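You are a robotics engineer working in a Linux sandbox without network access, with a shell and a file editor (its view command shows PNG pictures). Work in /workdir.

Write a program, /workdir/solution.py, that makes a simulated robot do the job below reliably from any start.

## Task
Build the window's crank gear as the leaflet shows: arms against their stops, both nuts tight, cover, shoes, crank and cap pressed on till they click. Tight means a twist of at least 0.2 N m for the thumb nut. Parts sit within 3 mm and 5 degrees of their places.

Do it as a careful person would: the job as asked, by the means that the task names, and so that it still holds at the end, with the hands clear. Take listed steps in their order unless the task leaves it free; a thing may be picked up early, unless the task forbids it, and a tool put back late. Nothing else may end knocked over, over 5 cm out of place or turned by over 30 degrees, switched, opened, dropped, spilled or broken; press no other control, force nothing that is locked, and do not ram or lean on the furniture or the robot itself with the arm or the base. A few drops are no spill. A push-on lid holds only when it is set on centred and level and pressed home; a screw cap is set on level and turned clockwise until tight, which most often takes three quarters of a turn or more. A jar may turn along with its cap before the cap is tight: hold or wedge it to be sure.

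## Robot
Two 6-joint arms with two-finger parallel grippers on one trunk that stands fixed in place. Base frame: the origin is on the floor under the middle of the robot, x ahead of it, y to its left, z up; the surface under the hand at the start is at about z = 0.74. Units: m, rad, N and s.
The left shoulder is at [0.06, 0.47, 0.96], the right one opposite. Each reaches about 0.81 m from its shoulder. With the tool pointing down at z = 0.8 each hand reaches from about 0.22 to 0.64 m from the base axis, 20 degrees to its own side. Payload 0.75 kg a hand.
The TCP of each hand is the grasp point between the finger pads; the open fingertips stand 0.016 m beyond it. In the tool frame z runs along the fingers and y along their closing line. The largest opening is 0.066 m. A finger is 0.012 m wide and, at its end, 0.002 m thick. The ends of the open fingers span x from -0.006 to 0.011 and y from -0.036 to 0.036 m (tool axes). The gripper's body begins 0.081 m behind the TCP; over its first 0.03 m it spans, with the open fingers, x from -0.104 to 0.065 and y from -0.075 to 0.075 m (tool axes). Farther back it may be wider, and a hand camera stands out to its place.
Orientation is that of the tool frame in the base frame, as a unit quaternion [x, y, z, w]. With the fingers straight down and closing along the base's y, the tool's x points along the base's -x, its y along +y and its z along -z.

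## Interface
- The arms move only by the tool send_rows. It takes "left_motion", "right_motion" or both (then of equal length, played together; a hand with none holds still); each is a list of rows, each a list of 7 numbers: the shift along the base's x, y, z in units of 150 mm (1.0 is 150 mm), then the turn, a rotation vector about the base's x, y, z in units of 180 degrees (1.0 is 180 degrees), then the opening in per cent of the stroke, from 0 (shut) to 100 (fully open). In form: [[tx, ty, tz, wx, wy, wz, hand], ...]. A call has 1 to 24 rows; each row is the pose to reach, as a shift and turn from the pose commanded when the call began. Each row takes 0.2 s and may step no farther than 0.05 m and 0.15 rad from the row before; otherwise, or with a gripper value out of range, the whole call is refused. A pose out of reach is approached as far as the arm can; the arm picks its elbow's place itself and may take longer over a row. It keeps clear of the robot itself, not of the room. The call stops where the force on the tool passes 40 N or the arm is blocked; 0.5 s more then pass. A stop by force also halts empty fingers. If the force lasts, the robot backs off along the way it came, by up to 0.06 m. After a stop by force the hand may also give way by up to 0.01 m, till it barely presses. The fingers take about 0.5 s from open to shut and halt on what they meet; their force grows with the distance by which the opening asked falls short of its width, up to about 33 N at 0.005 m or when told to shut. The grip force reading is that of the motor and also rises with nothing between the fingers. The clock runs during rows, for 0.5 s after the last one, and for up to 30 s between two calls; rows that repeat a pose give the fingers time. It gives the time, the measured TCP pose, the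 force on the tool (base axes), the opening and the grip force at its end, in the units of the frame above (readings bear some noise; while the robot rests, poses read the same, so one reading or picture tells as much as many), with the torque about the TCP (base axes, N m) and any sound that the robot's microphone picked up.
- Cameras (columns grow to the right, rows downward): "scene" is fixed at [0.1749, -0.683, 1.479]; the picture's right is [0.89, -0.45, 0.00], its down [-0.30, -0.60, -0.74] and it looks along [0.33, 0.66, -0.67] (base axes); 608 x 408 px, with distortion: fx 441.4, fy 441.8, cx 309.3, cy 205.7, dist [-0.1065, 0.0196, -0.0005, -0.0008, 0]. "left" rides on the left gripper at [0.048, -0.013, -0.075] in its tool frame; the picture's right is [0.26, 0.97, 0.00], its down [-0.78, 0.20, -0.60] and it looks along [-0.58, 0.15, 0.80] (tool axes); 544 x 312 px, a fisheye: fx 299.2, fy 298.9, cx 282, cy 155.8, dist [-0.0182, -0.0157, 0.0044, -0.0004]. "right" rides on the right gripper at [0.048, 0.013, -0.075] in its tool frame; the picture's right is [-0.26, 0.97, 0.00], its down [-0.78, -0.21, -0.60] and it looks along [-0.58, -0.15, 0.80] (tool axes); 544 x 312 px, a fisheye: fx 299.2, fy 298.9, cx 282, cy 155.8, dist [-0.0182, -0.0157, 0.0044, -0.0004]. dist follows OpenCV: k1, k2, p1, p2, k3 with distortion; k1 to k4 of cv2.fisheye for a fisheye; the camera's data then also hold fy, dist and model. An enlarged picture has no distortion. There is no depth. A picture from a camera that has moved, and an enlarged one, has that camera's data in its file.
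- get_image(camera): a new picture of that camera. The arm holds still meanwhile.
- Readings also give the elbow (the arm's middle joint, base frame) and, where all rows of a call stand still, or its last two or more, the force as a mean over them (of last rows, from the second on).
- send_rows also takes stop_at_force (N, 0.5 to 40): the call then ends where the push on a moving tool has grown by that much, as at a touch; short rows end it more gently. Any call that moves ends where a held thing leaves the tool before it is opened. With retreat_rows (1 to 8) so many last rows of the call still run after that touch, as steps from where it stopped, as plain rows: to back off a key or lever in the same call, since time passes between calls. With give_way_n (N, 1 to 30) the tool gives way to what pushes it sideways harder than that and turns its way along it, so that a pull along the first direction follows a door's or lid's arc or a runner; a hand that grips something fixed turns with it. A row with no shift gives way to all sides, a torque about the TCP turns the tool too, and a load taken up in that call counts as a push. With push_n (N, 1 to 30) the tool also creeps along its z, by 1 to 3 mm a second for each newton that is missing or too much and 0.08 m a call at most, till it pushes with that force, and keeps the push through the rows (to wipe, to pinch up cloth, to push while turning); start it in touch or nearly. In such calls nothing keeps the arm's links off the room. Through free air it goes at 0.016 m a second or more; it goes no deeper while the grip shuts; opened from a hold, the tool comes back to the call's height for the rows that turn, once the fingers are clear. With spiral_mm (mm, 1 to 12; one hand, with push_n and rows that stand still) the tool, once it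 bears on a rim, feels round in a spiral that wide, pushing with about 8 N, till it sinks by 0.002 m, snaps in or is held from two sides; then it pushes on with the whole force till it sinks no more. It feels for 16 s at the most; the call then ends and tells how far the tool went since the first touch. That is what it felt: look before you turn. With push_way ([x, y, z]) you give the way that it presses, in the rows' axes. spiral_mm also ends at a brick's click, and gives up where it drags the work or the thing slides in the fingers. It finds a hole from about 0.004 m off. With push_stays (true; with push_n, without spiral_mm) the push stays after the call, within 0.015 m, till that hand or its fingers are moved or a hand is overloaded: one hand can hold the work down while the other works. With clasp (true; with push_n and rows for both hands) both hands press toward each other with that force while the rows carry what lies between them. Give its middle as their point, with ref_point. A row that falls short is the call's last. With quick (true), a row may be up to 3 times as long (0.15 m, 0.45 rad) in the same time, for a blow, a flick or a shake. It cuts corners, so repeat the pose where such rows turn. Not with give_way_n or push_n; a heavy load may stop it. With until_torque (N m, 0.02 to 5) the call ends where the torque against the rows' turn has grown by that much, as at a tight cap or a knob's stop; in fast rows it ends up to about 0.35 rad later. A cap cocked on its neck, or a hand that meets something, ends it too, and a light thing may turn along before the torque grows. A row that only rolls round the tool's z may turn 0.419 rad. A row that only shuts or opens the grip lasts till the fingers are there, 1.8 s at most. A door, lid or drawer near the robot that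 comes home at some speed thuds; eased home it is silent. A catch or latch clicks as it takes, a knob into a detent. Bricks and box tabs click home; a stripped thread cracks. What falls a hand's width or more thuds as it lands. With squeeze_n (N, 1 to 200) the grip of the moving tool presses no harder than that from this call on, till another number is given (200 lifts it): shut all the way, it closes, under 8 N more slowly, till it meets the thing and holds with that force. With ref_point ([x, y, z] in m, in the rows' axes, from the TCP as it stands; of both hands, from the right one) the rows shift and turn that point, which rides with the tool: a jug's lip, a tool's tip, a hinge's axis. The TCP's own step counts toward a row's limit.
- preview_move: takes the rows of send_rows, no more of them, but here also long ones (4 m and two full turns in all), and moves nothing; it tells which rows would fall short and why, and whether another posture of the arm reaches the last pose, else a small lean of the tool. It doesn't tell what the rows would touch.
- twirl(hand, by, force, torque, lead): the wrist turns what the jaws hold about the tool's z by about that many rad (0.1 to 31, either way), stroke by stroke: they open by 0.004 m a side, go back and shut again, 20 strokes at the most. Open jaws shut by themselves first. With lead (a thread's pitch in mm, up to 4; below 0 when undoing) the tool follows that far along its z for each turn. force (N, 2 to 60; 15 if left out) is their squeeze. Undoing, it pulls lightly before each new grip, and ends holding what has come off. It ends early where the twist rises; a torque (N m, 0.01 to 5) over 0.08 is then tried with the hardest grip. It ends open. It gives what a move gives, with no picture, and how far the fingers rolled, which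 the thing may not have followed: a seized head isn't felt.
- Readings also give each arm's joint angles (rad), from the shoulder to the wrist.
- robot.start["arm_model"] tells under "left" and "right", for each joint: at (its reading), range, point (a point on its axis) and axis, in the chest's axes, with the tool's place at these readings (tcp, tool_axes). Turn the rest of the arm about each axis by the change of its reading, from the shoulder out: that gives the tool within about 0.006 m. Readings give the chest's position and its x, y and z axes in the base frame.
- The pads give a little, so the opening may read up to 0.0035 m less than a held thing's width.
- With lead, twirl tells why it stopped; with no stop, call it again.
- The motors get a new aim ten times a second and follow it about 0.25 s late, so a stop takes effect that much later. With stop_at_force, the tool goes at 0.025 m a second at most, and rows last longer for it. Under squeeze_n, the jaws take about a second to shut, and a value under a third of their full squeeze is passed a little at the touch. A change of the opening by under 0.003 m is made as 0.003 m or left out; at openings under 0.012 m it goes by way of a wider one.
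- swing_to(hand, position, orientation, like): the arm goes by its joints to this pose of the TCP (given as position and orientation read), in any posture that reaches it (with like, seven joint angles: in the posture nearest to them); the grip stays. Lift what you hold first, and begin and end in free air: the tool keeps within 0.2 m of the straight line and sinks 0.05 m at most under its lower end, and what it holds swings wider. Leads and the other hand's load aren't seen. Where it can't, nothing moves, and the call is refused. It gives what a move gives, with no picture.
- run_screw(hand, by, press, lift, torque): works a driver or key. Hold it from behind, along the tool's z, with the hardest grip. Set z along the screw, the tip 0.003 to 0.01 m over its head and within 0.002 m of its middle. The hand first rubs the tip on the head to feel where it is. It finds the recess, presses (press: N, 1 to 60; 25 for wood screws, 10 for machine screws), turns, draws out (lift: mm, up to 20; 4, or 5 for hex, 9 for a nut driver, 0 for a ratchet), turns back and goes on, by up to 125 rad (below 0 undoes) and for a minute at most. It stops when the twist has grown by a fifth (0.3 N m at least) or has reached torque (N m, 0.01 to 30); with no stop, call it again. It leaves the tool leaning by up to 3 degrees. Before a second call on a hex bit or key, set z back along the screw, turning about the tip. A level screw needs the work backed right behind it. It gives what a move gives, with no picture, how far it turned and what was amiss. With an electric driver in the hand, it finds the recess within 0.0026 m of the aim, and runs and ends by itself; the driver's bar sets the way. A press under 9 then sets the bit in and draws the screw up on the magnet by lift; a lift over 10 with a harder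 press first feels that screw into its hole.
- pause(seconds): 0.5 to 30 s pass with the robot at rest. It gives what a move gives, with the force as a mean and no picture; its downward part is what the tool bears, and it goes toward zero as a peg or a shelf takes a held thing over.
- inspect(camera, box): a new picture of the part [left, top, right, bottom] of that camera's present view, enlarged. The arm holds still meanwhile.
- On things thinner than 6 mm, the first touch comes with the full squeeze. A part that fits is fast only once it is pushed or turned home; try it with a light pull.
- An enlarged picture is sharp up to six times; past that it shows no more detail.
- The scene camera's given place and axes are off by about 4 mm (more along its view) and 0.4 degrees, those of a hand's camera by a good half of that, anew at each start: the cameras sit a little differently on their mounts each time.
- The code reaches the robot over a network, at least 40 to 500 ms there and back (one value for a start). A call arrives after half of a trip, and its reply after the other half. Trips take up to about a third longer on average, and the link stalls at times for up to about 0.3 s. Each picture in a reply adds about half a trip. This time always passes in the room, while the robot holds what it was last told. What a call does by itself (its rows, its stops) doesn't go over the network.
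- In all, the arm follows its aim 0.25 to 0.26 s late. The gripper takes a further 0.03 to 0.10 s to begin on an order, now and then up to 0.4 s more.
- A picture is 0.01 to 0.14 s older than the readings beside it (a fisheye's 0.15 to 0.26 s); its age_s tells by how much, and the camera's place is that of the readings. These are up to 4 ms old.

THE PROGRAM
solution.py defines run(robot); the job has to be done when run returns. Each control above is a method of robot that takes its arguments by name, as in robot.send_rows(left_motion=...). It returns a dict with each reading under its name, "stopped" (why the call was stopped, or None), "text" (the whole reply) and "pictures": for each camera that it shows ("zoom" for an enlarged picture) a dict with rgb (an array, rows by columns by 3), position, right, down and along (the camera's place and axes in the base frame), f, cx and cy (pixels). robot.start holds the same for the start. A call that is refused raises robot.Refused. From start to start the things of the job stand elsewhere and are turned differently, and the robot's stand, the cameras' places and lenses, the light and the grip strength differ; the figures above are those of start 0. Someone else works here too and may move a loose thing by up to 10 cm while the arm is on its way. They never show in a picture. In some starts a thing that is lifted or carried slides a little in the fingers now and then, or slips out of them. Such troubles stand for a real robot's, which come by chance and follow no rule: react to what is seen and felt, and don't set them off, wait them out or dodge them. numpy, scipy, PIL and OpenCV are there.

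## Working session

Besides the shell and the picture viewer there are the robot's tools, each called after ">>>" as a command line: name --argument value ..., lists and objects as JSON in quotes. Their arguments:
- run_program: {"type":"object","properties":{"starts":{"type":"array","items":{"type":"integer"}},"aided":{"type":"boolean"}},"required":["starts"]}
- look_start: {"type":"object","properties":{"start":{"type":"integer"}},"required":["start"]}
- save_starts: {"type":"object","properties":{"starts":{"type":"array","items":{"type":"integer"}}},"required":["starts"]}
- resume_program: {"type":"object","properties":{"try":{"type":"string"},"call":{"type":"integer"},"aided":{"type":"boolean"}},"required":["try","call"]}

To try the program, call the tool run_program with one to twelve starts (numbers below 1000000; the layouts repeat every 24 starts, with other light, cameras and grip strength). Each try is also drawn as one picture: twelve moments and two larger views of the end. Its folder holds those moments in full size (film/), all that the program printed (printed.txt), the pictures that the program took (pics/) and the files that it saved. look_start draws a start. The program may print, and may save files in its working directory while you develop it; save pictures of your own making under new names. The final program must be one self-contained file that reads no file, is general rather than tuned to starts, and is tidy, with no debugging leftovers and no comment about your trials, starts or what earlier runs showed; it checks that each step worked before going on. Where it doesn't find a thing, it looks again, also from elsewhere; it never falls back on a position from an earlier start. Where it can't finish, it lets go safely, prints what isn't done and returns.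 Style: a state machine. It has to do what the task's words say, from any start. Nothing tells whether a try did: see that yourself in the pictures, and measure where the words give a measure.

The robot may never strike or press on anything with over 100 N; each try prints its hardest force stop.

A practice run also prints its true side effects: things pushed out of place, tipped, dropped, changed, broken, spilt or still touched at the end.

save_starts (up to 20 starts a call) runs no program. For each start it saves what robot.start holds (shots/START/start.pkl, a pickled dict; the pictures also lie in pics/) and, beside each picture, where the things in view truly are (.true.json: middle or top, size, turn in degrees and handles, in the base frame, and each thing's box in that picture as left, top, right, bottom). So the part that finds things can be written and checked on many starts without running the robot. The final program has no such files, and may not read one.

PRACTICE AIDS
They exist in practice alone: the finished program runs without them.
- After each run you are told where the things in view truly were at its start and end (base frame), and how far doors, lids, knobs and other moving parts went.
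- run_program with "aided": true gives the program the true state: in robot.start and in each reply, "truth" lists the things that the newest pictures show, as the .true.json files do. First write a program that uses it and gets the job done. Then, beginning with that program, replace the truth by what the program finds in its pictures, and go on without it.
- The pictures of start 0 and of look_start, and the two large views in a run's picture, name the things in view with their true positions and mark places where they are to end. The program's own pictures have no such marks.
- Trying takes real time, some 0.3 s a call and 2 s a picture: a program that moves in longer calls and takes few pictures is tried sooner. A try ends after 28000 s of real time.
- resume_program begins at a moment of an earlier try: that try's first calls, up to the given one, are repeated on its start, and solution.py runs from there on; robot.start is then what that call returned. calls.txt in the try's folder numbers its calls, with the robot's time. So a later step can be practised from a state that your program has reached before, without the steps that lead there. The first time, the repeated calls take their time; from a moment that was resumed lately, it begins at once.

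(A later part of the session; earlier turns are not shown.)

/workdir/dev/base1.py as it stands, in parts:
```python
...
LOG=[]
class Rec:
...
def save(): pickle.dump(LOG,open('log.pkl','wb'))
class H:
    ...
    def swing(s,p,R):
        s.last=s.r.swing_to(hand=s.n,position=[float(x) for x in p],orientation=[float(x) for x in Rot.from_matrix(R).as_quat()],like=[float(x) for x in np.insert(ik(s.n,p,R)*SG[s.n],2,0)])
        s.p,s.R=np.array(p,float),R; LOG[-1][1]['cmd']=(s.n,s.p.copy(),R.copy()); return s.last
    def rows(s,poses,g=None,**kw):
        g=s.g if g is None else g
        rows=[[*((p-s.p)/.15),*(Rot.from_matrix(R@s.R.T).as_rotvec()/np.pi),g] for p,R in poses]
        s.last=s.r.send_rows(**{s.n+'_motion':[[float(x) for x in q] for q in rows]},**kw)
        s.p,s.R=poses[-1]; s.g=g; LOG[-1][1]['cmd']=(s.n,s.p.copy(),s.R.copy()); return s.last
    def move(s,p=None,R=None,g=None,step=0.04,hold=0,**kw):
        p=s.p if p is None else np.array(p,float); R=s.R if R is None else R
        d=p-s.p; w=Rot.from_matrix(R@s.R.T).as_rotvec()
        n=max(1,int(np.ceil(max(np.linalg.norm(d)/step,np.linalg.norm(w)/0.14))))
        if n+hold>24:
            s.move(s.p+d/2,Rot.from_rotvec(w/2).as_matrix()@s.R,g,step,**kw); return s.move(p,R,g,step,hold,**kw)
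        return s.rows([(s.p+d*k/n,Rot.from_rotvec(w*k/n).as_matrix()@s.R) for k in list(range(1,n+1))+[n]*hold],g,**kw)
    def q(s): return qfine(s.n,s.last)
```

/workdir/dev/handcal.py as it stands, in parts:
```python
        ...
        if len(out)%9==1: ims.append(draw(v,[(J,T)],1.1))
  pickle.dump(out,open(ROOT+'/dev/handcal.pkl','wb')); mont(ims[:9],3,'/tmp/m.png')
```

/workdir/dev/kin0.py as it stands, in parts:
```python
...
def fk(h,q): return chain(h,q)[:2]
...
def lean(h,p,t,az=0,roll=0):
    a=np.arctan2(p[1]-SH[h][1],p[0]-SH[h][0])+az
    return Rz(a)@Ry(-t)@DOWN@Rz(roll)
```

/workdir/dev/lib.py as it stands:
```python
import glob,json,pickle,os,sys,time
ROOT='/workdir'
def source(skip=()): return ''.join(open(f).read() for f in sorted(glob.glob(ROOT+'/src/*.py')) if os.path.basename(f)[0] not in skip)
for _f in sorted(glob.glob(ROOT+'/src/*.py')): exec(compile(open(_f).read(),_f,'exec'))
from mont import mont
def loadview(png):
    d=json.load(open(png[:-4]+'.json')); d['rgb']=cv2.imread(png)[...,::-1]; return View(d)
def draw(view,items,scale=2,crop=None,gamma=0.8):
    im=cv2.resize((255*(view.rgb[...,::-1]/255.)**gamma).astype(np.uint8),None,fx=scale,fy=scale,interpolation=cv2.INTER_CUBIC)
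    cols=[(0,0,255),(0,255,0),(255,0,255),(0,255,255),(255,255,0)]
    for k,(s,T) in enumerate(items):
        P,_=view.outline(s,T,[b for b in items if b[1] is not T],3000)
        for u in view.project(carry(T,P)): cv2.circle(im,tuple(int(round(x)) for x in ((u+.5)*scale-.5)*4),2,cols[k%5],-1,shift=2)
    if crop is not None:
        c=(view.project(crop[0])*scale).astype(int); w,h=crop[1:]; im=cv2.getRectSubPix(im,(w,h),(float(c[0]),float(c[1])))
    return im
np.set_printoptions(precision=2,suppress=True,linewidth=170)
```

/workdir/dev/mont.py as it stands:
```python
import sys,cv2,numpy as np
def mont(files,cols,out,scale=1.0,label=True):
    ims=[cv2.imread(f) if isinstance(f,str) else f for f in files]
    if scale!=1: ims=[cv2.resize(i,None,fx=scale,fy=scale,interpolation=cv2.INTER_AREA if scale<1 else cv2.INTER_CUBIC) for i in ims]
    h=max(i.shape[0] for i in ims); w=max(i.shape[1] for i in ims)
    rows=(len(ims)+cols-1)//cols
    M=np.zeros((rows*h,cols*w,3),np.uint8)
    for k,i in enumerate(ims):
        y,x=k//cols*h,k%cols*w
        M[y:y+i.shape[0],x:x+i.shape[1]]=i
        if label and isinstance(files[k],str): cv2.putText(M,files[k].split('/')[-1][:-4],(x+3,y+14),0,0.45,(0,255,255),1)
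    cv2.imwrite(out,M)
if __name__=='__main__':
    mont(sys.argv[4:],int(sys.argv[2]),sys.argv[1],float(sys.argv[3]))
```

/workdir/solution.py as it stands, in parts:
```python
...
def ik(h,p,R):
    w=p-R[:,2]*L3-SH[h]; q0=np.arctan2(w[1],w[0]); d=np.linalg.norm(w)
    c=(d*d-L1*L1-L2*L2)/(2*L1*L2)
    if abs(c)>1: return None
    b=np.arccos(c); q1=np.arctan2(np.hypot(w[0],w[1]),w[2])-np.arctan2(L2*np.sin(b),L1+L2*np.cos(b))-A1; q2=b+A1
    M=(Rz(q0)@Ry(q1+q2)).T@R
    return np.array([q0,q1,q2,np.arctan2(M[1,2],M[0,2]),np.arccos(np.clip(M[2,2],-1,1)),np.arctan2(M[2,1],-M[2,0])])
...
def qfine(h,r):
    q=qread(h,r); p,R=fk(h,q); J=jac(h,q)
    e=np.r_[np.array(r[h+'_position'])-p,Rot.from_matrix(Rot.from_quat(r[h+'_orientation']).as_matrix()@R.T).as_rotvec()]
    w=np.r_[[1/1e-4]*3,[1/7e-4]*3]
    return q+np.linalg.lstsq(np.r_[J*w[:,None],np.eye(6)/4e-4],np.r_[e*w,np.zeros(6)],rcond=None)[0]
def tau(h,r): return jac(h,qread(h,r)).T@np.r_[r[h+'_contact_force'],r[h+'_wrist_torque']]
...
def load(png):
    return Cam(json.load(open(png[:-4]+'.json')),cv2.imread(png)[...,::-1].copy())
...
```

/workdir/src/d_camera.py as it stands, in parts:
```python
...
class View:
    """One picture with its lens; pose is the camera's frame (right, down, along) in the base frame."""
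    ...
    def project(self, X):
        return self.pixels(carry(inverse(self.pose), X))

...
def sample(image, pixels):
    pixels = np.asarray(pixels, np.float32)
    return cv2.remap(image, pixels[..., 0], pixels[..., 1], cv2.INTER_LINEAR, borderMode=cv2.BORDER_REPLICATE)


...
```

```bash
cd /workdir/dev
cat > /tmp/a.py <<'E'
import sys; sys.path.insert(0,'/workdir/dev')
import pickle,numpy as np,kin0
np.set_printoptions(precision=1,suppress=True,linewidth=200)
L=pickle.load(open('/workdir/runs/007_start0/log.pkl','rb'))
pc=None;n=0
for i,(nm,k,r) in enumerate(L):
    if nm!='send_rows' or 'cmd' not in k: continue
    h,p,R=k['cmd']; c=kin0.ik(h,p,R); q=kin0.qfine(h,r)
    if pc is not None and np.abs(c-pc).max()<.02 and n<64:
        n+=1; print(i,h[0],len(k[h+'_motion']),'dc',(c-pc)*1e3,'dq',(q-pq)*1e3,'c-q',(c-q)*1e3,'tau',np.round(kin0.tau(h,r)*10))
    pc,pq=c,q
E
python /tmp/a.py | cut -c1-200; sed -n '/^def run/,$p' ../solution.py | head -60
```

```text
6 r 3 dc [ 5.   3.5 -3.5 -5.  -5.   5. ] dq [ 0.8  0.2  2.4  9.8 -5.1  0.5] c-q [  6.3 -11.1  -3.9  -3.5 -11.3   2.5] tau [-4. -8.  1. -1.  2. -0.]
7 r 1 dc [ 5.   3.5 -3.5 -5.   5.   5. ] dq [ 5.9  3.6 -0.6 -5.4 -0.   1.5] c-q [  5.4 -11.2  -6.7  -3.1  -6.3   6. ] tau [-6. -3.  9. -1.  5. -0.]
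8 r 3 dc [ 5.   3.5 -3.5 -5.   5.   5. ] dq [ 5.4  2.1  0.6 -7.   0.2  5.5] c-q [  5.   -9.8 -10.8  -1.1  -1.6   5.5] tau [-7. -3. 10. -1.  7.  0.]
9 r 1 dc [ 5.   3.5 -3.5 -5.   5.   5. ] dq [ 4.8  2.8 -0.4 -5.   4.7  3.8] c-q [  5.2  -9.2 -14.   -1.1  -1.3   6.7] tau [-9.  4. 21. -3. 12. -1.]
10 r 3 dc [ 5.   3.5 -3.5 -5.   5.  -5. ] dq [ 4.6  5.5 -7.1 -4.  14.2  5. ] c-q [  5.6 -11.1 -10.4  -2.1 -10.4  -3.2] tau [ 0.  1. 19.  1. 12.  0.]
11 r 1 dc [ 5.   3.5 -3.5 -5.   5.  -5. ] dq [ 3.8 -0.1  0.1 -2.6 -7.2 -4.8] c-q [  6.8  -7.5 -14.   -4.5   1.7  -3.4] tau [ -2. -12.   1.   1.   4.   1.]
12 r 3 dc [ 5.   3.5 -3.5 -5.   5.  -5. ] dq [ 10.1   4.5  -1.  -12.2   8.7  -5. ] c-q [  1.7  -8.6 -16.5   2.7  -2.   -3.4] tau [ 1.  2. 20.  0. 12.  0.]
13 r 1 dc [-5.  -3.5  3.5 -5.   5.  -5. ] dq [-0.2  1.  -1.3  2.9  7.2 -7.2] c-q [ -3.1 -13.  -11.8  -5.2  -4.2  -1.2] tau [-5.  2. 17. -1. 10.  0.]
14 r 3 dc [-5.  -3.5  3.5 -5.   5.  -5. ] dq [-0.7 -0.2  0.1 -9.4  0.3 -0.2] c-q [ -7.4 -16.3  -8.4  -0.8   0.5  -6. ] tau [  4.  -5. -11.   1.  -5.   1.]
15 r 1 dc [-5.  -3.5  3.5 -5.   5.  -5. ] dq [-5.5 -0.3  1.6 -6.4  2.7 -5.7] c-q [ -6.9 -19.5  -6.5   0.6   2.7  -5.3] tau [  5.  -1. -10.   2.  -7.   1.]
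16 r 3 dc [-5.  -3.5  3.5 -5.   5.  -5. ] dq [-6.1 -0.2  5.2 -5.2  2.1 -3.3] c-q [ -5.9 -22.8  -8.2   0.8   5.6  -7. ] tau [ -2.  -4. -12.   1.  -7.   1.]
17 r 1 dc [-5.  -3.5  3.5 -5.   5.  -5. ] dq [-5.5  0.5  0.3 -5.   7.4 -3.9] c-q [ -5.4 -26.8  -5.    0.8   3.3  -8.1] tau [  0.   4. -12.   2.  -9.   2.]
18 r 3 dc [-5.  -3.5  3.5 -5.   5.  -5. ] dq [-4.9 -1.1  5.5 -5.2 10.4 -5. ] c-q [ -5.4 -29.2  -7.    1.   -2.2  -8.1] tau [-0.  7. -7.  1. -7.  1.]
19 r 1 dc [-5.  -3.5  3.5 -5.   5.  -5. ] dq [-5.9 -0.5  0.2  0.   7.3 -7. ] c-q [ -4.6 -32.2  -3.7  -4.   -4.5  -6.2] tau [-2.  7. -9.  0. -8.  1.]
20 r 3 dc [-5.  -3.5  3.5  5.   5.  -5. ] dq [-5.3 -0.5  6.4  3.2 -0.4 -8.1] c-q [ -4.3 -35.2  -6.6  -2.1   0.9  -3.1] tau [  5.   6. -16.   1. -12.   0.]
21 r 1 dc [-5.  -3.5  3.5  5.  -5.  -5. ] dq [-3.  -0.2  0.2  3.7  3.1 -6. ] c-q [ -6.2 -38.4  -3.3  -0.9  -7.2  -2.1] tau [ 1. 15. -2.  1. -5.  1.]
22 r 3 dc [-5.  -3.5  3.5  5.  -5.  -5. ] dq [ -5.6  -3.2   3.2   1.3 -10.   -2.9] c-q [ -5.6 -38.7  -3.    2.9  -2.2  -4.1] tau [ -3.   2. -26.  -1. -17.   0.]
23 r 1 dc [-5.  -3.5  3.5  5.  -5.  -5. ] dq [-4.7 -2.9  0.4  3.9  0.  -1.9] c-q [ -5.9 -39.3   0.1   4.   -7.2  -7.2] tau [  6.   5. -18.   1. -13.   0.]
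24 r 3 dc [-5.  -3.5  3.5  5.  -5.   5. ] dq [ -8.3  -7.9  11.7  10.2 -10.8  -8.9] c-q [ -2.6 -34.9  -8.1  -1.3  -1.4   6.6] tau [ -2.   5. -18.  -1. -13.  -0.]
25 r 1 dc [-5.  -3.5  3.5  5.  -5.   5. ] dq [-0.5 -1.   0.2  0.   3.8  6.9] c-q [ -7.2 -37.5  -4.8   3.7 -10.3   4.7] tau [ 2.  7. -7. -1. -7. -1.]
26 r 3 dc [-5.  -3.5  3.5  5.  -5.   5. ] dq [ -6.4  -2.    0.8   5.7 -12.6   8.8] c-q [ -5.8 -38.9  -2.    3.   -2.7   0.9] tau [  2.   9. -20.  -1. -15.  -1.]
27 r 1 dc [ 5.   3.5 -3.5  5.  -5.   5. ] dq [-0.1 -0.1 -0.4  8.5 -6.   2.2] c-q [ -0.7 -35.3  -5.1  -0.5  -1.6   3.7] tau [  2.   5. -16.   0. -11.  -0.]
28 r 3 dc [ 5.   3.5 -3.5  5.  -5.   5. ] dq [ 0.1 -0.3 -0.2  5.1 -0.4 10. ] c-q [  4.2 -31.5  -8.4  -0.6  -6.2  -1.3] tau [ 2.  7.  2.  1. -1.  0.]
29 r 1 dc [ 5.   3.5 -3.5  5.  -5.   5. ] dq [ 3.2 -0.7 -0.1  5.7 -3.9 -0.1] c-q [  6.1 -27.3 -11.8  -1.3  -7.2   3.8] tau [-3.  9.  7. -2.  4. -1.]
30 r 3 dc [ 5.   3.5 -3.5  5.  -5.   5. ] dq [ 7.3  0.2 -8.5 -0.  -2.4  8.9] c-q [  3.8 -23.9  -6.8   3.8  -9.9  -0.1] tau [-4. -1. -4. -2. -2. -1.]
31 r 1 dc [ 5.   3.5 -3.5  5.  -5.   5. ] dq [ 4.8 -0.2 -0.2 -0.1 -4.8  6.9] c-q [  4.  -20.2 -10.1   8.9 -10.1  -2.1] tau [-3. 12. 17. -1.  9. -1.]
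32 r 3 dc [ 5.   3.5 -3.5  5.  -5.   5. ] dq [ 4.9  0.1 -3.5 11.9 -1.9  0.1] c-q [  4.  -16.8 -10.1   2.  -13.2   2.8] tau [ 4.  8. 21. -1. 13. -1.]
33 r 1 dc [ 5.   3.5 -3.5  5.  -5.   5. ] dq [ 5.7  0.5 -1.6  0.  -7.6  6.9] c-q [  3.4 -13.9 -12.    6.9 -10.6   0.9] tau [-2.  1. 17. -1. 11. -1.]
34 r 3 dc [ 5.   3.5 -3.5 -5.  -5.   5. ] dq [ 6.6  2.1 -8.1 -8.7 -6.  12.3] c-q [  1.8 -12.4  -7.4  10.6  -9.6  -6.4] tau [-1. -9.  4. -1.  5. -1.]
43 r 4 dc [0. 0. 0. 0. 0. 0.] dq [ 2.6  1.7  0.3  2.3 10.7 13.9] c-q [ -1.6  -9.4 -19.2  -2.    0.7  -8. ] tau [ 2.  9. 30.  1. 24.  1.]
45 r 4 dc [0. 0. 0. 0. 0. 0.] dq [ -6.2  25.5 -15.6  -5.6   9.4 -15.2] c-q [  4.6 -34.9  -3.5   3.6  -8.7   7.2] tau [-1. 15. 15. -2.  6. -1.]
55 r 4 dc [ 0.  0.  0.  0. -0.  0.] dq [  2.5 -21.7  12.7  -5.2   6.9   8.2] c-q [ -7.  -14.  -13.4   1.9 -11.1 -10.5] tau [ 1.  9. 21.  4. 11.  1.]
57 r 4 dc [0. 0. 0. 0. 0. 0.] dq [ -9.5  13.9  -8.9   3.5  -9.4 -15.2] c-q [  2.5 -27.8  -4.5  -1.6  -1.7   4.7] tau [  2.   3. -19.  -2. -13.  -0.]
67 r 4 dc [ 0.  0.  0. -0. -0. -0.] dq [-2.8  0.9 -0.6  7.2 -0.3 -5.5] c-q [ -3.3 -10.1 -16.9  -1.6  -4.   -2. ] tau [ 5.  3. 17.  2. 13.  1.]
69 r 4 dc [0. 0. 0. 0. 0. 0.] dq [-12.   12.9  -3.9   3.7  -6.2 -16.8] c-q [  8.7 -23.  -13.   -5.3   2.2  14.8] tau [ -2.  -2. -20.  -2. -16.  -1.]
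80 r 4 dc [-0.  0.  0.  0.  0.  0.] dq [ 2.3 -0.   9.   8.4 -6.1 -8.4] c-q [ -2.1 -18.7  -9.7  -1.9  -5.5  -2.2] tau [ 5.  6. 17.  1. 14.  1.]
82 r 4 dc [0. 0. 0. 0. 0. 0.] dq [ -4.8  14.5 -13.   -8.   -3.1  -5.3] c-q [  2.8 -33.2   3.3   6.1  -2.4   3.1] tau [ -2.  -9. -22.  -1. -17.  -1.]
102 l 4 dc [ 0.  0.  0. -0. -0.  0.] dq [ -1.9 -20.5   7.3   5.1  11.4  -7.5] c-q [ -1.7 -21.  -15.5  -2.6  -7.8   0.5] tau [-0. 19. 26.  1. 13.  1.]
104 l 4 dc [0. 0. 0. 0. 0. 0.] dq [ -4.3   5.9 -12.6  -2.1  -4.5  -9.6] c-q [  2.7 -26.9  -2.9  -0.5  -3.4  10.1] tau [ -4.   2. -14.  -2. -10.  -1.]
114 l 4 dc [ 0.  0.  0. -0.  0. -0.] dq [ 3.5  0.1  9.   7.2 -8.2  4.4] c-q [ -0.3 -26.3   2.7  -7.6 -12.   -5.5] tau [-5.  2. 15.  0. 15.  1.]
116 l 4 dc [0. 0. 0. 0. 0. 0.] dq [ -0.3  15.2  -8.9 -17.5  -1.4  -5.6] c-q [ -0.1 -41.5  11.6   9.8 -10.7   0.1] tau [-3.  4. -3. -2. -5. -2.]
126 l 4 dc [ 0.  0.  0. -0.  0.  0.] dq [ -1.5 -12.4  -2.5  -3.1   3.5   8.8] c-q [ -1.5 -19.5  -1.6   4.7  -9.8 -12.5] tau [6. 1. 9. 2. 8. 1.]
128 l 4 dc [0. 0. 0. 0. 0. 0.] dq [ -5.   11.8   5.9   1.5 -15.8 -18.8] c-q [  3.5 -31.3  -7.6   3.2   6.    6.3] tau [ -9.  -5. -25.  -2. -21.  -1.]
139 l 4 dc [-0.  0.  0.  0.  0.  0.] dq [ -2.8   4.8 -15.3   0.5  11.5   5.3] c-q [ -1.8 -11.7 -11.6   0.9  -4.8  -7.5] tau [ 7.  8. 23.  1. 18.  1.]
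141 l 4 dc [0. 0. 0. 0. 0. 0.] dq [ -3.7  21.4 -20.9  -9.7   0.2 -10.7] c-q [  1.9 -33.1   9.3  10.7  -5.    3.2] tau [ -8.   2. -13.  -3. -14.  -2.]
def run(robot):
    k={0.3264:0,0.3459:4,0.3223:7}[robot.start['left_position'][0]]; J=np.r_[JIG[k],0.765]
    robot=Rec(robot)
    A={h:H(robot,h) for h in ('left','right')}
    def park(h):
        p=np.array([0.22,0.75*(1 if h=='left' else -1),1.05]); A[h].swing(p,lean(h,p,0.2))
    park('left'); park('right')
    try:
      sc=Cam(robot.start['pictures']['scene'])
      seen=set(); pts=[J+[0,y,0] for y in (-.1,0,.1)]
      for t in robot.start['truth']:
          if t['name'] not in seen: seen.add(t['name']); pts.append(np.array(t['centre']))
      pts.append(np.array({0:(.465,.125,.747),4:(.42,.05,.747),7:(.435,.24,.747)}[k]))
      for P in pts:
          c=sc.proj(P); robot.inspect(camera='scene',box=[int(c[0]-50),int(c[1]-33),int(c[0]+51),int(c[1]+34)])
      if k==0:
          h='right'; a=A[h]; P=np.array([.5,-.05,.88]); Q=lean(h,P,.5); a.swing(P,Q); q=ik(h,P,Q)
          for i in range(10): a.rows([(P,Q)]*(1 if i<5 else 5))
          c=q+np.array([0,-.024,-.008,0,-.004,0]); 
          for i in range(8): a.rows([fk(h,c+np.array([.01,.02,.012,.01,.012,.01])*(-1)**j*(1-j/16)) for j in range(16) for _ in range(1)]+[fk(h,c)]*2)
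    finally: save()
```

```bash
cd /workdir && cat > /tmp/run.py <<'E'
def run(robot):
    k={0.3264:0,0.3459:4,0.3223:7}[robot.start['left_position'][0]]
    robot=Rec(robot)
    A={h:H(robot,h) for h in ('left','right')}
    def park(h):
        p=np.array([0.22,0.75*(1 if h=='left' else -1),1.05]); A[h].swing(p,lean(h,p,0.2))
    park('left')
    try:
        h='right'; a=A[h]; P=np.array([.52,-.03,.88]); Q=lean(h,P,.5); a.swing(P,Q); q=ik(h,P,Q); c=q.copy()
        d=np.array([1,.7,-.7,1,1,1.])
        def tag(t): LOG[-1][1]['tag']=t
        if k==0:
            for s,step in ((1,.0005),(-1,.001),(1,.002),(-1,.004)):
                c=c+s*d*.05; a.rows([fk(h,c)]); tag('pre')
                for i in range(14): c=c+s*d*step; a.rows([fk(h,c)]); tag(f'rows{step}')
            for s,step in ((1,.001),(-1,.004)):
                c=c+s*d*.05; a.swing(*fk(h,c)); tag('pre')
                for i in range(12): c=c+s*d*step; a.swing(*fk(h,c)); tag(f'swing{step}')
        if k==4:
            for s,step,kw in ((1,.004,dict(stop_at_force=30)),(-1,.004,dict(quick=True)),(1,.004,dict(until_torque=3))):
                c=c+s*d*.05; a.rows([fk(h,c)]); tag('pre')
                for i in range(12): c=c+s*d*step; a.rows([fk(h,c)],**kw); tag(f'{list(kw)[0]}')
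            for s,step,n in ((-1,.0005,12),(1,.002,6)):
                c=c+s*d*.05; a.rows([fk(h,c)]); tag('pre')
                for i in range(10): a.rows([fk(h,c+s*d*step*(j+1)) for j in range(n)]); c=c+s*d*step*n; tag(f'multi{n}')
            for i in range(10): c=c-d*(.04 if i==0 else .002); a.rows([fk(h,c)]*8); tag('hold8')
        if k==7:
            for P,t in (([.539,.061,.80],.62),):
                P=np.array(P); P[1]-=.105; P[0]-=.025; P[2]=.80; Q=lean(h,P,.5)
                a.move(P+[0,0,.03],Q,g=0,hold=3); a.move(P); tag('above')
                for z in (.785,.775,.765,.755,.745,.73,.715,.70,.715,.73,.745,.76,.78,.80): a.move([*P[:2],z],hold=2); tag('press')
                a.move([*P[:2],.775],hold=2); tag('near')
                for f in (5,10,20):
                    a.rows([(a.p,a.R)]*15,push_n=f,push_way=[0,0,-1]); tag(f'push{f}')
                    a.rows([(a.p,a.R)]*2); tag('after')
                a.swing(P+[0,0,.05],Q); a.move([*P[:2],.775],hold=2); tag('near')
                a.rows([(a.p,a.R)]*3,push_n=10,push_way=[0,0,-1],spiral_mm=4); tag('spiral')
                a.rows([(a.p,a.R)]*2); tag('after')
                a.move(P+[0,0,.05])
    finally: save()
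E
cat dev/kin0.py dev/base1.py /tmp/run.py > solution.py; python - <<'E'
import json,glob
for t in json.load(open('/workdir/shots/7/pics/000_scene.true.json'))['things']: print(t['name'],t['centre'],t['tilt'])
E
```

```text
pivot bushing [0.389, 0.245, 0.749] 0
toothed window arm [0.313, -0.169, 0.746] 0
spacer ring [0.632, 0.033, 0.744] 0
pivot bushing [0.626, 0.12, 0.749] 0
toothed window arm [0.466, -0.142, 0.746] 0
spacer ring [0.637, -0.082, 0.744] 0
bronze foot bearing [0.36, 0.113, 0.746] 0
pinion spindle [0.634, 0.355, 0.776] 0
gear top plate [0.321, 0.264, 0.748] 0
spindle collar [0.441, 0.12, 0.747] 0
track shoe [0.577, -0.124, 0.746] 0
thumb nut [0.43, 0.066, 0.747] 0
track shoe [0.691, -0.208, 0.746] 0
thumb nut [0.419, 0.0, 0.747] 0
gear cover [0.301, 0.058, 0.752] 0
spare window crank [0.53, 0.247, 0.75] 85
```

>>> run_program --starts '[0,4,7]'

```text
start 0: the program ran to its end; ended at 89 s after 88 calls; force stops 0; side effects: none; picture: runs/009_start0/film.png
truly, at the start (base frame, m): pivot bushing middle [0.626, 0.18, 0.749], turned 168.0 degrees; toothed window arm middle [0.328, -0.254, 0.746], turned -95.0 degrees; spacer ring middle [0.632, -0.302, 0.744], turned -59.0 degrees; pivot bushing middle [0.451, -0.109, 0.749], turned 104.0 degrees; toothed window arm middle [0.455, -0.262, 0.746], turned -77.0 degrees; spacer ring middle [0.406, -0.116, 0.744], turned -100.0 degrees; bronze foot bearing middle [0.423, 0.126, 0.746], turned 40.0 degrees; pinion spindle middle [0.632, 0.024, 0.776], turned -155.0 degrees; gear top plate middle [0.316, 0.164, 0.748], turned -114.0 degrees; spindle collar middle [0.417, 0.205, 0.747], turned -23.0 degrees; track shoe middle [0.644, -0.164, 0.746], turned -63.0 degrees;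 thumb nut middle [0.434, 0.022, 0.747], turned 13.0 degrees; track shoe middle [0.704, -0.32, 0.746], turned 6.0 degrees; thumb nut middle [0.475, -0.021, 0.747], turned 173.0 degrees; gear cover middle [0.323, -0.061, 0.752], turned -86.0 degrees; spare window crank middle [0.471, 0.209, 0.755], turned -103.0 degrees
truly, at the end (base frame, m): pivot bushing middle [0.626, 0.18, 0.749], turned 168.0 degrees; toothed window arm middle [0.328, -0.254, 0.746], turned -95.0 degrees; spacer ring middle [0.632, -0.302, 0.744], turned -59.0 degrees; pivot bushing middle [0.451, -0.109, 0.749], turned 104.0 degrees; toothed window arm middle [0.455, -0.262, 0.746], turned -77.0 degrees; spacer ring middle [0.406, -0.116, 0.744], turned -100.0 degrees; bronze foot bearing middle [0.423, 0.126, 0.746], turned 40.0 degrees; pinion spindle middle [0.632, 0.024, 0.776], turned -155.0 degrees; gear top plate middle [0.316, 0.164, 0.748], turned -114.0 degrees; spindle collar middle [0.417, 0.205, 0.747], turned -23.0 degrees; track shoe middle [0.644, -0.164, 0.746], turned -63.0 degrees; thumb nut middle [0.434, 0.022, 0.747], turned 13.0 degrees; track shoe middle [0.704, -0.32, 0.746], turned 6.0 degrees; thumb nut middle [0.475, -0.021, 0.747], turned 173.0 degrees; gear cover middle [0.323, -0.061, 0.752], turned -86.0 degrees; spare window crank middle [0.471, 0.209, 0.755], turned -103.0 degrees

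start 4: the program ran to its end; ended at 112 s after 73 calls; force stops 0; side effects: none; picture: runs/009_start4/film.png
truly, at the start (base frame, m): pivot bushing middle [0.388, -0.007, 0.749], turned -136.0 degrees; toothed window arm middle [0.323, -0.287, 0.746], turned -86.0 degrees; spacer ring middle [0.678, -0.279, 0.744], turned 118.0 degrees; pivot bushing middle [0.433, 0.002, 0.749], turned 16.0 degrees; toothed window arm middle [0.436, -0.286, 0.746], turned -93.0 degrees; spacer ring middle [0.266, -0.114, 0.744], turned -93.0 degrees; bronze foot bearing middle [0.394, -0.137, 0.746], turned 120.0 degrees; pinion spindle middle [0.458, 0.195, 0.776], turned 43.0 degrees; gear top plate middle [0.36, 0.177, 0.748], turned -90.0 degrees; spindle collar middle [0.436, -0.134, 0.747], turned -57.0 degrees; track shoe middle [0.564, -0.278, 0.746], turned -117.0 degrees; thumb nut middle [0.421, -0.069, 0.747], turned 4.0 degrees; track shoe middle [0.686, -0.35, 0.746], turned -63.0 degrees; thumb nut middle [0.478, -0.081, 0.747], turned -46.0 degrees; gear cover middle [0.328, -0.099, 0.752], turned -90.0 degrees; spare window crank middle [0.422, 0.118, 0.755], turned -86.0 degrees
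truly, at the end (base frame, m): pivot bushing middle [0.388, -0.007, 0.749], turned -136.0 degrees; toothed window arm middle [0.323, -0.287, 0.746], turned -86.0 degrees; spacer ring middle [0.678, -0.279, 0.744], turned 118.0 degrees; pivot bushing middle [0.433, 0.002, 0.749], turned 16.0 degrees; toothed window arm middle [0.436, -0.286, 0.746], turned -93.0 degrees; spacer ring middle [0.266, -0.114, 0.744], turned -93.0 degrees; bronze foot bearing middle [0.394, -0.137, 0.746], turned 120.0 degrees; pinion spindle middle [0.458, 0.195, 0.776], turned 43.0 degrees; gear top plate middle [0.36, 0.177, 0.748], turned -90.0 degrees; spindle collar middle [0.436, -0.134, 0.747], turned -57.0 degrees; track shoe middle [0.564, -0.278, 0.746], turned -117.0 degrees; thumb nut middle [0.421, -0.069, 0.747], turned 4.0 degrees; track shoe middle [0.686, -0.35, 0.746], turned -63.0 degrees; thumb nut middle [0.478, -0.081, 0.747], turned -46.0 degrees; gear cover middle [0.328, -0.099, 0.752], turned -90.0 degrees; spare window crank middle [0.422, 0.118, 0.755], turned -86.0 degrees

start 7: the program ran to its end; ended at 64 s after 30 calls; force stops 2, the hardest at 40 N; side effects: none; picture: runs/009_start7/film.png
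truly, at the start (base frame, m): pivot bushing middle [0.389, 0.245, 0.749], turned -11.0 degrees; toothed window arm middle [0.313, -0.169, 0.746], turned -77.0 degrees; spacer ring middle [0.632, 0.033, 0.744], turned -107.0 degrees; pivot bushing middle [0.626, 0.12, 0.749], turned 52.0 degrees; toothed window arm middle [0.466, -0.142, 0.746], turned -51.0 degrees; spacer ring middle [0.637, -0.082, 0.744], turned -9.0 degrees; bronze foot bearing middle [0.36, 0.113, 0.746], turned 23.0 degrees; pinion spindle middle [0.634, 0.355, 0.776], turned 72.0 degrees; gear top plate middle [0.321, 0.264, 0.748], turned -87.0 degrees; spindle collar middle [0.441, 0.12, 0.747], turned 74.0 degrees; track shoe middle [0.577, -0.124, 0.746], turned 131.0 degrees; thumb nut middle [0.43, 0.066, 0.747], turned -87.0 degrees; track shoe middle [0.691, -0.208, 0.746], turned -49.0 degrees; thumb nut middle [0.419, 0.0, 0.747], turned 64.0 degrees; gear cover middle [0.301, 0.058, 0.752], turned -87.0 degrees; spare window crank middle [0.53, 0.247, 0.75], turned 2.0 degrees
truly, at the end (base frame, m): pivot bushing middle [0.389, 0.245, 0.749], turned -11.0 degrees; toothed window arm middle [0.313, -0.169, 0.746], turned -77.0 degrees; spacer ring middle [0.632, 0.033, 0.744], turned -107.0 degrees; pivot bushing middle [0.626, 0.12, 0.749], turned 52.0 degrees; toothed window arm middle [0.466, -0.142, 0.746], turned -51.0 degrees; spacer ring middle [0.637, -0.082, 0.744], turned -9.0 degrees; bronze foot bearing middle [0.36, 0.113, 0.746], turned 23.0 degrees; pinion spindle middle [0.634, 0.355, 0.776], turned 72.0 degrees; gear top plate middle [0.321, 0.264, 0.748], turned -87.0 degrees; spindle collar middle [0.441, 0.12, 0.747], turned 74.0 degrees; track shoe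 middle [0.577, -0.124, 0.746], turned 131.0 degrees; thumb nut middle [0.43, 0.066, 0.747], turned -87.0 degrees; track shoe middle [0.691, -0.208, 0.746], turned -49.0 degrees; thumb nut middle [0.419, 0.0, 0.747], turned 64.0 degrees; gear cover middle [0.301, 0.058, 0.752], turned -87.0 degrees; spare window crank middle [0.53, 0.247, 0.75], turned 2.0 degrees
```

```bash
cd /workdir && cat > /tmp/a.py <<'E'
import sys; sys.path.insert(0,'/workdir/dev')
import pickle,numpy as np,kin0,itertools
np.set_printoptions(precision=1,suppress=True,linewidth=200)
for s in (0,4):
    L=[x for x in pickle.load(open(f'/workdir/runs/009_start{s}/log.pkl','rb')) if 'tag' in x[1]]
    for tag,g in itertools.groupby(L,lambda x:x[1]['tag']):
        g=list(g)
        if tag=='pre': continue
        E=np.array([kin0.ik(*k['cmd'])-kin0.qfine('right',r) for _,k,r in g])*1e3
        Q=np.array([r['right_position'] for _,k,r in g]); C=np.array([k['cmd'][1] for _,k,r in g]); D=np.diff(Q-C,axis=0)*1e3
        print(tag,'mean',E[3:].mean(0),'sd',E[3:].std(0),'step sd mm',D.std(0),'dt',round(np.diff([r['clock'] for _,k,r in g]).mean(),2))
        if tag in('rows0.0005','swing0.001'): print(E.T)
L=[x for x in pickle.load(open(f'/workdir/runs/009_start7/log.pkl','rb')) if 'tag' in x[1]]
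for _,k,r in L:
    print(k['tag'],k['cmd'][1]*1e3,np.array(r['right_position'])*1e3,'F',np.array(r['right_contact_force']),'c-q',(kin0.ik(*k['cmd'])-kin0.qfine('right',r))*1e3,'tau',kin0.tau('right',r)*10,r['stopped'],r['clock'])
print([r['text'][:600] for _,k,r in L if k['tag'] in('spiral','push20')])
E
python /tmp/a.py
```

```text
rows0.0005 mean [  2.5 -10.6 -16.    1.4  -1.    5.6] sd [1.5 0.7 0.2 2.9 0.7 1.7] step sd mm [0.3 0.1 0.3] dt 0.97
[[ -1.4  -0.8  -0.3   0.1   0.6   1.    1.6   2.3   2.7   3.1   3.5   3.9   4.3   4.8]
 [ -9.6  -9.3  -9.6  -9.9  -9.7  -9.4 -11.6 -11.3 -10.9 -10.6 -10.9 -10.9 -10.7 -10.4]
 [-16.9 -17.2 -16.3 -16.  -16.2 -16.5 -15.8 -15.9 -16.1 -16.3 -16.2 -15.7 -15.8 -16.1]
 [  3.1   3.8   4.6   5.1   5.6   6.    1.4   0.1   0.6   1.3   1.8  -2.1  -2.4  -1.9]
 [ -3.7  -2.9  -2.8  -2.2  -1.6  -1.   -1.1  -1.2  -0.7  -0.1   0.3  -1.9  -1.3  -0.7]
 [  3.1   3.6   2.6   3.1   3.6   4.    4.5   4.9   5.4   6.3   6.7   7.2   7.8   8.3]]
rows0.001 mean [ -2.9 -38.4  -3.8  -1.5  -7.4  -1.3] sd [2.2 0.7 1.9 2.  3.7 1.1] step sd mm [0.5 0.6 0.5] dt 0.98
rows0.002 mean [  6.5 -11.3 -11.7   1.6  -5.2  10. ] sd [1.3 1.8 2.1 3.  3.8 1.1] step sd mm [0.9 0.8 0.6] dt 0.98
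rows0.004 mean [ -4.1 -38.7  -2.   -6.1  -7.2  -0.4] sd [1.  1.9 2.8 2.6 3.1 3.3] step sd mm [0.4 0.7 0.6] dt 0.98
swing0.001 mean [  5.1 -10.7 -13.    2.8  -2.2   4.2] sd [0.8 1.8 2.1 1.  4.  1.2] step sd mm [0.4 0.3 0.7] dt 0.95
[[  0.3   1.4   2.5   3.4   4.3   4.9   5.9   6.1   5.3   4.7   5.1   5.9]
 [-11.7 -11.3 -11.7 -11.1 -10.4 -10.3  -9.8  -9.3  -8.9  -8.8 -14.  -13.8]
 [-12.  -12.4 -12.1 -12.7 -13.3 -13.4 -14.1 -14.7 -15.3 -15.   -9.5  -9.1]
 [  5.4   6.2   0.9   1.9   2.8   4.1   0.9   1.7   2.6   3.8   3.    4. ]
 [ -6.2  -5.5  -4.5  -3.5  -2.4  -1.3  -0.3   0.8   2.1   2.5  -9.   -8.6]
 [  1.8  -0.5   0.9   1.9   2.9   3.8   4.8   5.6   4.7   3.7   4.9   5.9]]
swing0.004 mean [ -5.  -40.7  -2.3  -2.5  -4.9  -4.3] sd [0.6 1.4 2.6 3.1 3.1 3.1] step sd mm [0.5 0.6 0.5] dt 0.96
stop_at_force mean [  5.   -9.9 -16.2   2.5  -1.3   0.7] sd [1.2 1.6 1.6 3.  2.5 2.5] step sd mm [0.9 0.8 0.7] dt 0.85
quick mean [ -5.1 -41.6  -1.   -4.2  -7.    1.8] sd [1.2 1.8 3.7 2.4 4.  2.6] step sd mm [0.8 1.2 0.9] dt 0.86
until_torque mean [  5.6  -7.3 -21.3   2.2   1.2   2.5] sd [1.3 1.2 3.  3.8 3.  2.2] step sd mm [0.8 0.6 0.8] dt 0.87
multi12 mean [ -4.8 -39.9  -2.   -2.3  -8.8   1.1] sd [0.6 1.  1.9 3.1 3.1 2.2] step sd mm [0.4 0.6 0.4] dt 3.04
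multi6 mean [  5.3  -8.8 -19.4   4.1  -0.6   2.6] sd [1.  1.4 2.6 2.6 3.1 2.3] step sd mm [0.9 1.1 0.9] dt 1.88
hold8 mean [ -4.6 -38.1  -3.9  -1.7  -4.4   1.7] sd [0.8 0.7 1.7 2.8 3.1 1.4] step sd mm [0.7 0.6 0.3] dt 2.27
above [514. -44. 800.] [509.7 -44.2 793.3] F [0.6 1.6 1.5] c-q [-3.8 -8.6 -2.  -3.6 -6.5  1.5] tau [  4.7 -11.1  -9.6   1.1  -3.4   0.1] None 7.8
press [514. -44. 785.] [509.6 -44.7 778.2] F [0.3 0.1 1.9] c-q [-3.1 -8.1 -4.3 -5.3 -4.   1.6] tau [ -1.2 -11.6  -6.9  -0.2  -1.6   0.2] None 9.3
press [514. -44. 775.] [509.3 -45.3 768.2] F [-0.9  2.2  3.8] c-q [-2.8 -6.2 -8.1 -5.5 -1.6  1.6] tau [ 13.4 -23.9 -14.8   2.5  -3.8   0.3] None 10.7
press [514. -44. 765.] [510.1 -44.4 768.1] F [-8.7 -7.4 13.8] c-q [ -2.6  12.1  -9.4  -7.2 -12.4   2.9] tau [  3.1 -60.   -6.4   1.   10.7   0.6] None 12.2
press [514. -44. 755.] [511.9 -42.9 768. ] F [-15.2 -13.3  23.9] c-q [ -2.1  29.3 -11.1  -9.2 -15.8   4.7] tau [   4.6 -104.2  -10.8    1.1   17.9    0.3] None 13.7
press [514. -44. 745.] [510.6 -39.9 768.1] F [-3.8 -2.8  1.6] c-q [ -6.9  49.2 -14.1 -10.4 -27.6   6.5] tau [ 3.9 -1.4  9.6  0.7  6.2 -0. ] stopped in row 3 (right hand): the force on the tool passed its limit at 40 N (the readings are from after the stop); the commanded pose is now the measured one 15.0
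press [514. -44. 730.] [512.5 -38.8 768.1] F [-11.  -10.3  13.7] c-q [ -6.4  78.9 -21.7  -8.9 -37.6   4.7] tau [  1.4 -53.6   4.8  -0.4  15.8  -0.6] None 16.4
press [514. -44. 715.] [515.3 -35.9 768.4] F [ 0.3 -0.3  0.7] c-q [ -7.1 106.1 -24.2  -5.6 -47.5   1.4] tau [-2.3 -5.2 -3.3 -0.4 -1.5 -0.2] stopped in row 3 (right hand): the force on the tool passed its limit at 40 N (the readings are from after the stop); the commanded pose is now the measured one 17.8
press [514. -44. 700.] [516.8 -34.9 768. ] F [-7.4 -7.6 11.2] c-q [ -7.  138.2 -39.   -3.5 -53.7   1.4] tau [ -2.4 -47.1  -1.9  -0.9   9.6  -0.4] None 19.3
press [514. -44. 715.] [515.9 -35.3 768.3] F [ 0.7  0.9 -0.2] c-q [ -7.4 102.9 -19.3  -3.7 -47.7   1.5] tau [ 1.1 -2.  -4.1  0.2 -2.9  0. ] None 20.8
press [514. -44. 730.] [513.2 -37.6 773.9] F [ 5.6  6.2 -4.5] c-q [ -7.7  85.  -11.1  -3.4 -56.3   1.6] tau [  4.6  12.  -12.    0.  -10.6  -0.7] None 22.2
press [514. -44. 745.] [513.6 -37.3 788.5] F [ 7.   6.6 -5. ] c-q [ -7.7  80.4  -2.2  -3.1 -60.3   1.9] tau [  0.3  14.3 -13.4  -0.3 -12.3  -0.5] None 23.7
press [514. -44. 760.] [512.5 -38.  802.2] F [ 4.2  3.8 -5. ] c-q [ -8.   75.7   4.   -3.5 -67.2   1.8] tau [-0.5 21.2 -0.8 -0.2 -6.1 -0.3] None 25.2
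press [514. -44. 780.] [511.2 -39.3 821.2] F [ 0.  -0.5 -3.2] c-q [ -7.8  71.3  11.1  -3.5 -76.6   2.5] tau [-1.6 19.5 11.8 -0.7  2.7 -0.6] None 26.6
press [514. -44. 800.] [512.1 -38.5 840.3] F [ 0.5 -0.3 -4.1] c-q [ -8.   60.3  29.3  -2.4 -84.8  -0.1] tau [-2.9 24.4 13.8 -1.1  2.6 -0.6] None 28.1
near [514. -44. 775.] [517.6 -33.7 838.2] F [-0.2  0.5  2.1] c-q [ -7.5  96.3  29.9  -2.3 -82.6  -0.2] tau [  3.6 -12.3  -7.3  -0.1  -1.3  -0.6] None 29.6
push5 [514. -44. 775.] [517.6 -34.3 791.9] F [0.7 1.  2.3] c-q [-7.  18.  11.1 -2.1 15.3 -2. ] tau [  1.8 -15.4 -11.1  -0.1  -3.3  -0.3] None 33.4
after [514. -44. 775.] [517.5 -34.4 791.5] F [1.4 2.1 2.9] c-q [-7.  18.1  9.8 -2.1 15.8 -2. ] tau [  3.6 -21.6 -17.5   0.3  -6.3  -0.2] None 34.7
push10 [514. -44. 775.] [517.9 -34.2 767.9] F [-7.1 -5.4 11.1] c-q [ -6.8 -26.7   6.7  -3.1  72.   -2.1] tau [  6.2 -52.6 -10.1   0.8   3.9   0. ] None 38.6
after [514. -44. 775.] [517.9 -34.2 767.9] F [-6.4 -4.5  9.9] c-q [ -6.8 -26.7   6.7  -3.1  72.   -2.1] tau [  7.2 -47.1  -9.4   1.    3.4   0. ] None 39.8
push20 [514. -44. 775.] [519.5 -33.  767.7] F [-12.8 -12.5  21.6] c-q [ -6.1 -30.6   9.3  -3.4  83.7  -2.4] tau [ -2.1 -97.9 -14.4   0.2  11.8   0.5] None 43.7
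after [514. -44. 775.] [519.6 -32.9 767.7] F [-13.7 -13.2  20. ] c-q [ -6.1 -30.6   9.5  -3.4  83.8  -2.4] tau [ -1.3 -85.8  -5.1  -0.1  15.3   0.2] None 45.0
near [514. -44. 775.] [509.3 -44.4 768.3] F [-1.3 -0.1  7.2] c-q [-4.8 -7.8 -4.6  0.2 -3.5 -0.1] tau [  4.6 -40.3 -19.4   1.2  -2.6   0.5] None 48.0
spiral [514. -44. 775.] [501.1 -49.5 768.2] F [ 8.8  7.6 10. ] c-q [  -9.4   41.6 -132.    12.1  137.6  -17.1] tau [ -3.5 -83.1 -74.9  -0.4 -30.2   0.1] None 61.0
after [514. -44. 775.] [501.1 -49.5 768.2] F [8.6 6.8 9.8] c-q [  -9.6   41.6 -132.    13.9  137.6  -17.1] tau [ -6.  -80.8 -72.   -1.2 -29.   -0.2] None 62.3
['clock: 43.7\nleft_position: [0.2207, 0.7492, 1.0426]\nleft_orientation: [-0.499, 0.862, 0.046, 0.079]\nleft_contact_force: [-0.2, 0.9, -0.7]\nleft_mean force: [0.49, 0.52, 0.11]\nleft_wrist_torque: [-0.04, -0.05, 0.03]\nleft_gripper_width: 0.0661\nleft_finger_force: 0.2\nleft_joint angles: [-1.049, -0.237, 0.0, 1.897, 0.0, 1.3, 0.0]\nleft_elbow: [0.0541, 0.4589, 1.2659]\nright_position: [0.5195, -0.033, 0.7677]\nright_orientation: [-0.353, 0.893, 0.104, 0.258]\nright_contact_force: [-12.8, -12.5, 21.6]\nright_mean force: [-13.52, -12.25, 20.26]\nright_wrist_torque: [-0.3, 0.34, -0.05]\nright_gripper_width: 0', 'clock: 61.0\nleft_position: [0.2207, 0.7492, 1.0427]\nleft_orientation: [-0.499, 0.862, 0.046, 0.079]\nleft_contact_force: [0.0, 0.2, -0.1]\nleft_mean force: [0.35, 0.42, 0.09]\nleft_wrist_torque: [0.02, -0.03, -0.01]\nleft_gripper_width: 0.0661\nleft_finger_force: 0.0\nleft_joint angles: [-1.049, -0.237, 0.0, 1.897, 0.0, 1.3, 0.0]\nleft_elbow: [0.0541, 0.4589, 1.2659]\nright_position: [0.5011, -0.0495, 0.7682]\nright_orientation: [-0.355, 0.895, 0.099, 0.252]\nright_contact_force: [8.8, 7.6, 10.0]\nright_mean force: [0.68, 0.08, 9.81]\nright_wrist_torque: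 [0.01, 0.02, 0.0]\nright_gripper_width: 0.0\nright_fi']
```

```bash
cd /workdir/dev
cat > /tmp/a.py <<'E'
import sys; sys.path.insert(0,'/workdir/dev')
from lib import *
ims=[]
for s in range(12):
    st=pickle.load(open(f'/workdir/shots/{s}/start.pkl','rb')); v=View(st['pictures']['scene'])
    print(s,st['chest position'],np.array(st['chest axes']).ravel()[[1,2,5]],v.pose[:3,3])
    g=np.stack(np.meshgrid(np.arange(.62,-.62,-.0025),np.arange(.85,.2,-.0025))[::-1],-1); X=np.dstack([g,np.full(g.shape[:2],TABLE)])
    im=(255*(sample(v.rgb,v.project(X))[...,::-1]/255.)**.7).astype(np.uint8)
    for t in json.load(open(f'/workdir/shots/{s}/pics/000_scene.true.json'))['things']:
        cv2.circle(im,(int((.62-t['centre'][1])/.0025),int((.85-t['centre'][0])/.0025)),8,(0,0,255),1)
    cv2.putText(im,str(s),(5,20),0,.7,(0,255,255),2); ims.append(im)
print(st['arm_model']['right'])
mont(ims,3,'/tmp/m.png')
E
python /tmp/a.py
```

```text
0 [-0.0, -0.0001, 0.9599] [0. 0. 0.] [ 0.17 -0.68  1.48]
1 [0.0, 0.0001, 0.9601] [0. 0. 0.] [ 0.28 -0.61  1.43]
2 [-0.0001, -0.0001, 0.96] [0. 0. 0.] [ 0.22 -0.74  1.47]
3 [0.0, -0.0001, 0.9601] [0. 0. 0.] [ 0.19 -0.7   1.44]
4 [-0.0001, 0.0001, 0.9601] [0. 0. 0.] [ 0.22 -0.14  1.81]
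5 [-0.0003, -0.0, 0.9601] [0. 0. 0.] [ 0.32 -0.62  1.37]
6 [-0.0001, 0.0, 0.9599] [0. 0. 0.] [ 0.2  -0.66  1.5 ]
7 [-0.0, -0.0001, 0.96] [0. 0. 0.] [0.23 0.69 1.53]
8 [0.0001, 0.0002, 0.9601] [0. 0. 0.] [ 0.25 -0.15  1.78]
9 [-0.0, -0.0003, 0.9601] [0. 0. 0.] [0.15 0.98 1.6 ]
10 [-0.0001, 0.0001, 0.9601] [0. 0. 0.] [ 0.08 -1.02  1.68]
11 [0.0001, 0.0001, 0.96] [0. 0. 0.] [-0.   -0.08  2.05]
{'at': [0.94771, 0.48415, 0.0, 1.17967, 0.0007, 1.50186, 0.94126], 'range': [[-3.05433, 3.05433], [-1.81514, 1.22173], [0.0, 0.0], [0.03491, 3.10669], [-3.05433, 3.05433], [-1.8326, 2.19911], [-3.05433, 3.05433]], 'point': [[0.06, -0.47, -0.0481], [0.06, -0.47, 0.0], [0.06, -0.47, 0.0], [0.1722, -0.3138, 0.2378], [0.2884, -0.1521, 0.2192], [0.3465, -0.0712, 0.2099], [0.345, -0.0732, 0.1052]], 'axis': [[0.0, 0.0, 1.0], [-0.8121, 0.5835, 0.0], [0.0, 0.0, 0.0], [-0.8121, 0.5835, 0.0], [0.581, 0.8086, -0.0929], [-0.8121, 0.5835, 0.0007], [-0.0146, -0.0192, -0.9997]], 'slides': [False, False, False, False, False, False, False], 'tcp': [0.3437, -0.075, 0.0103], 'tool_axes': [[-0.9999, -0.0056, 0.0139], [-0.0058, 0.9998, -0.0191], [-0.0138, -0.0192, -0.9997]]}
```

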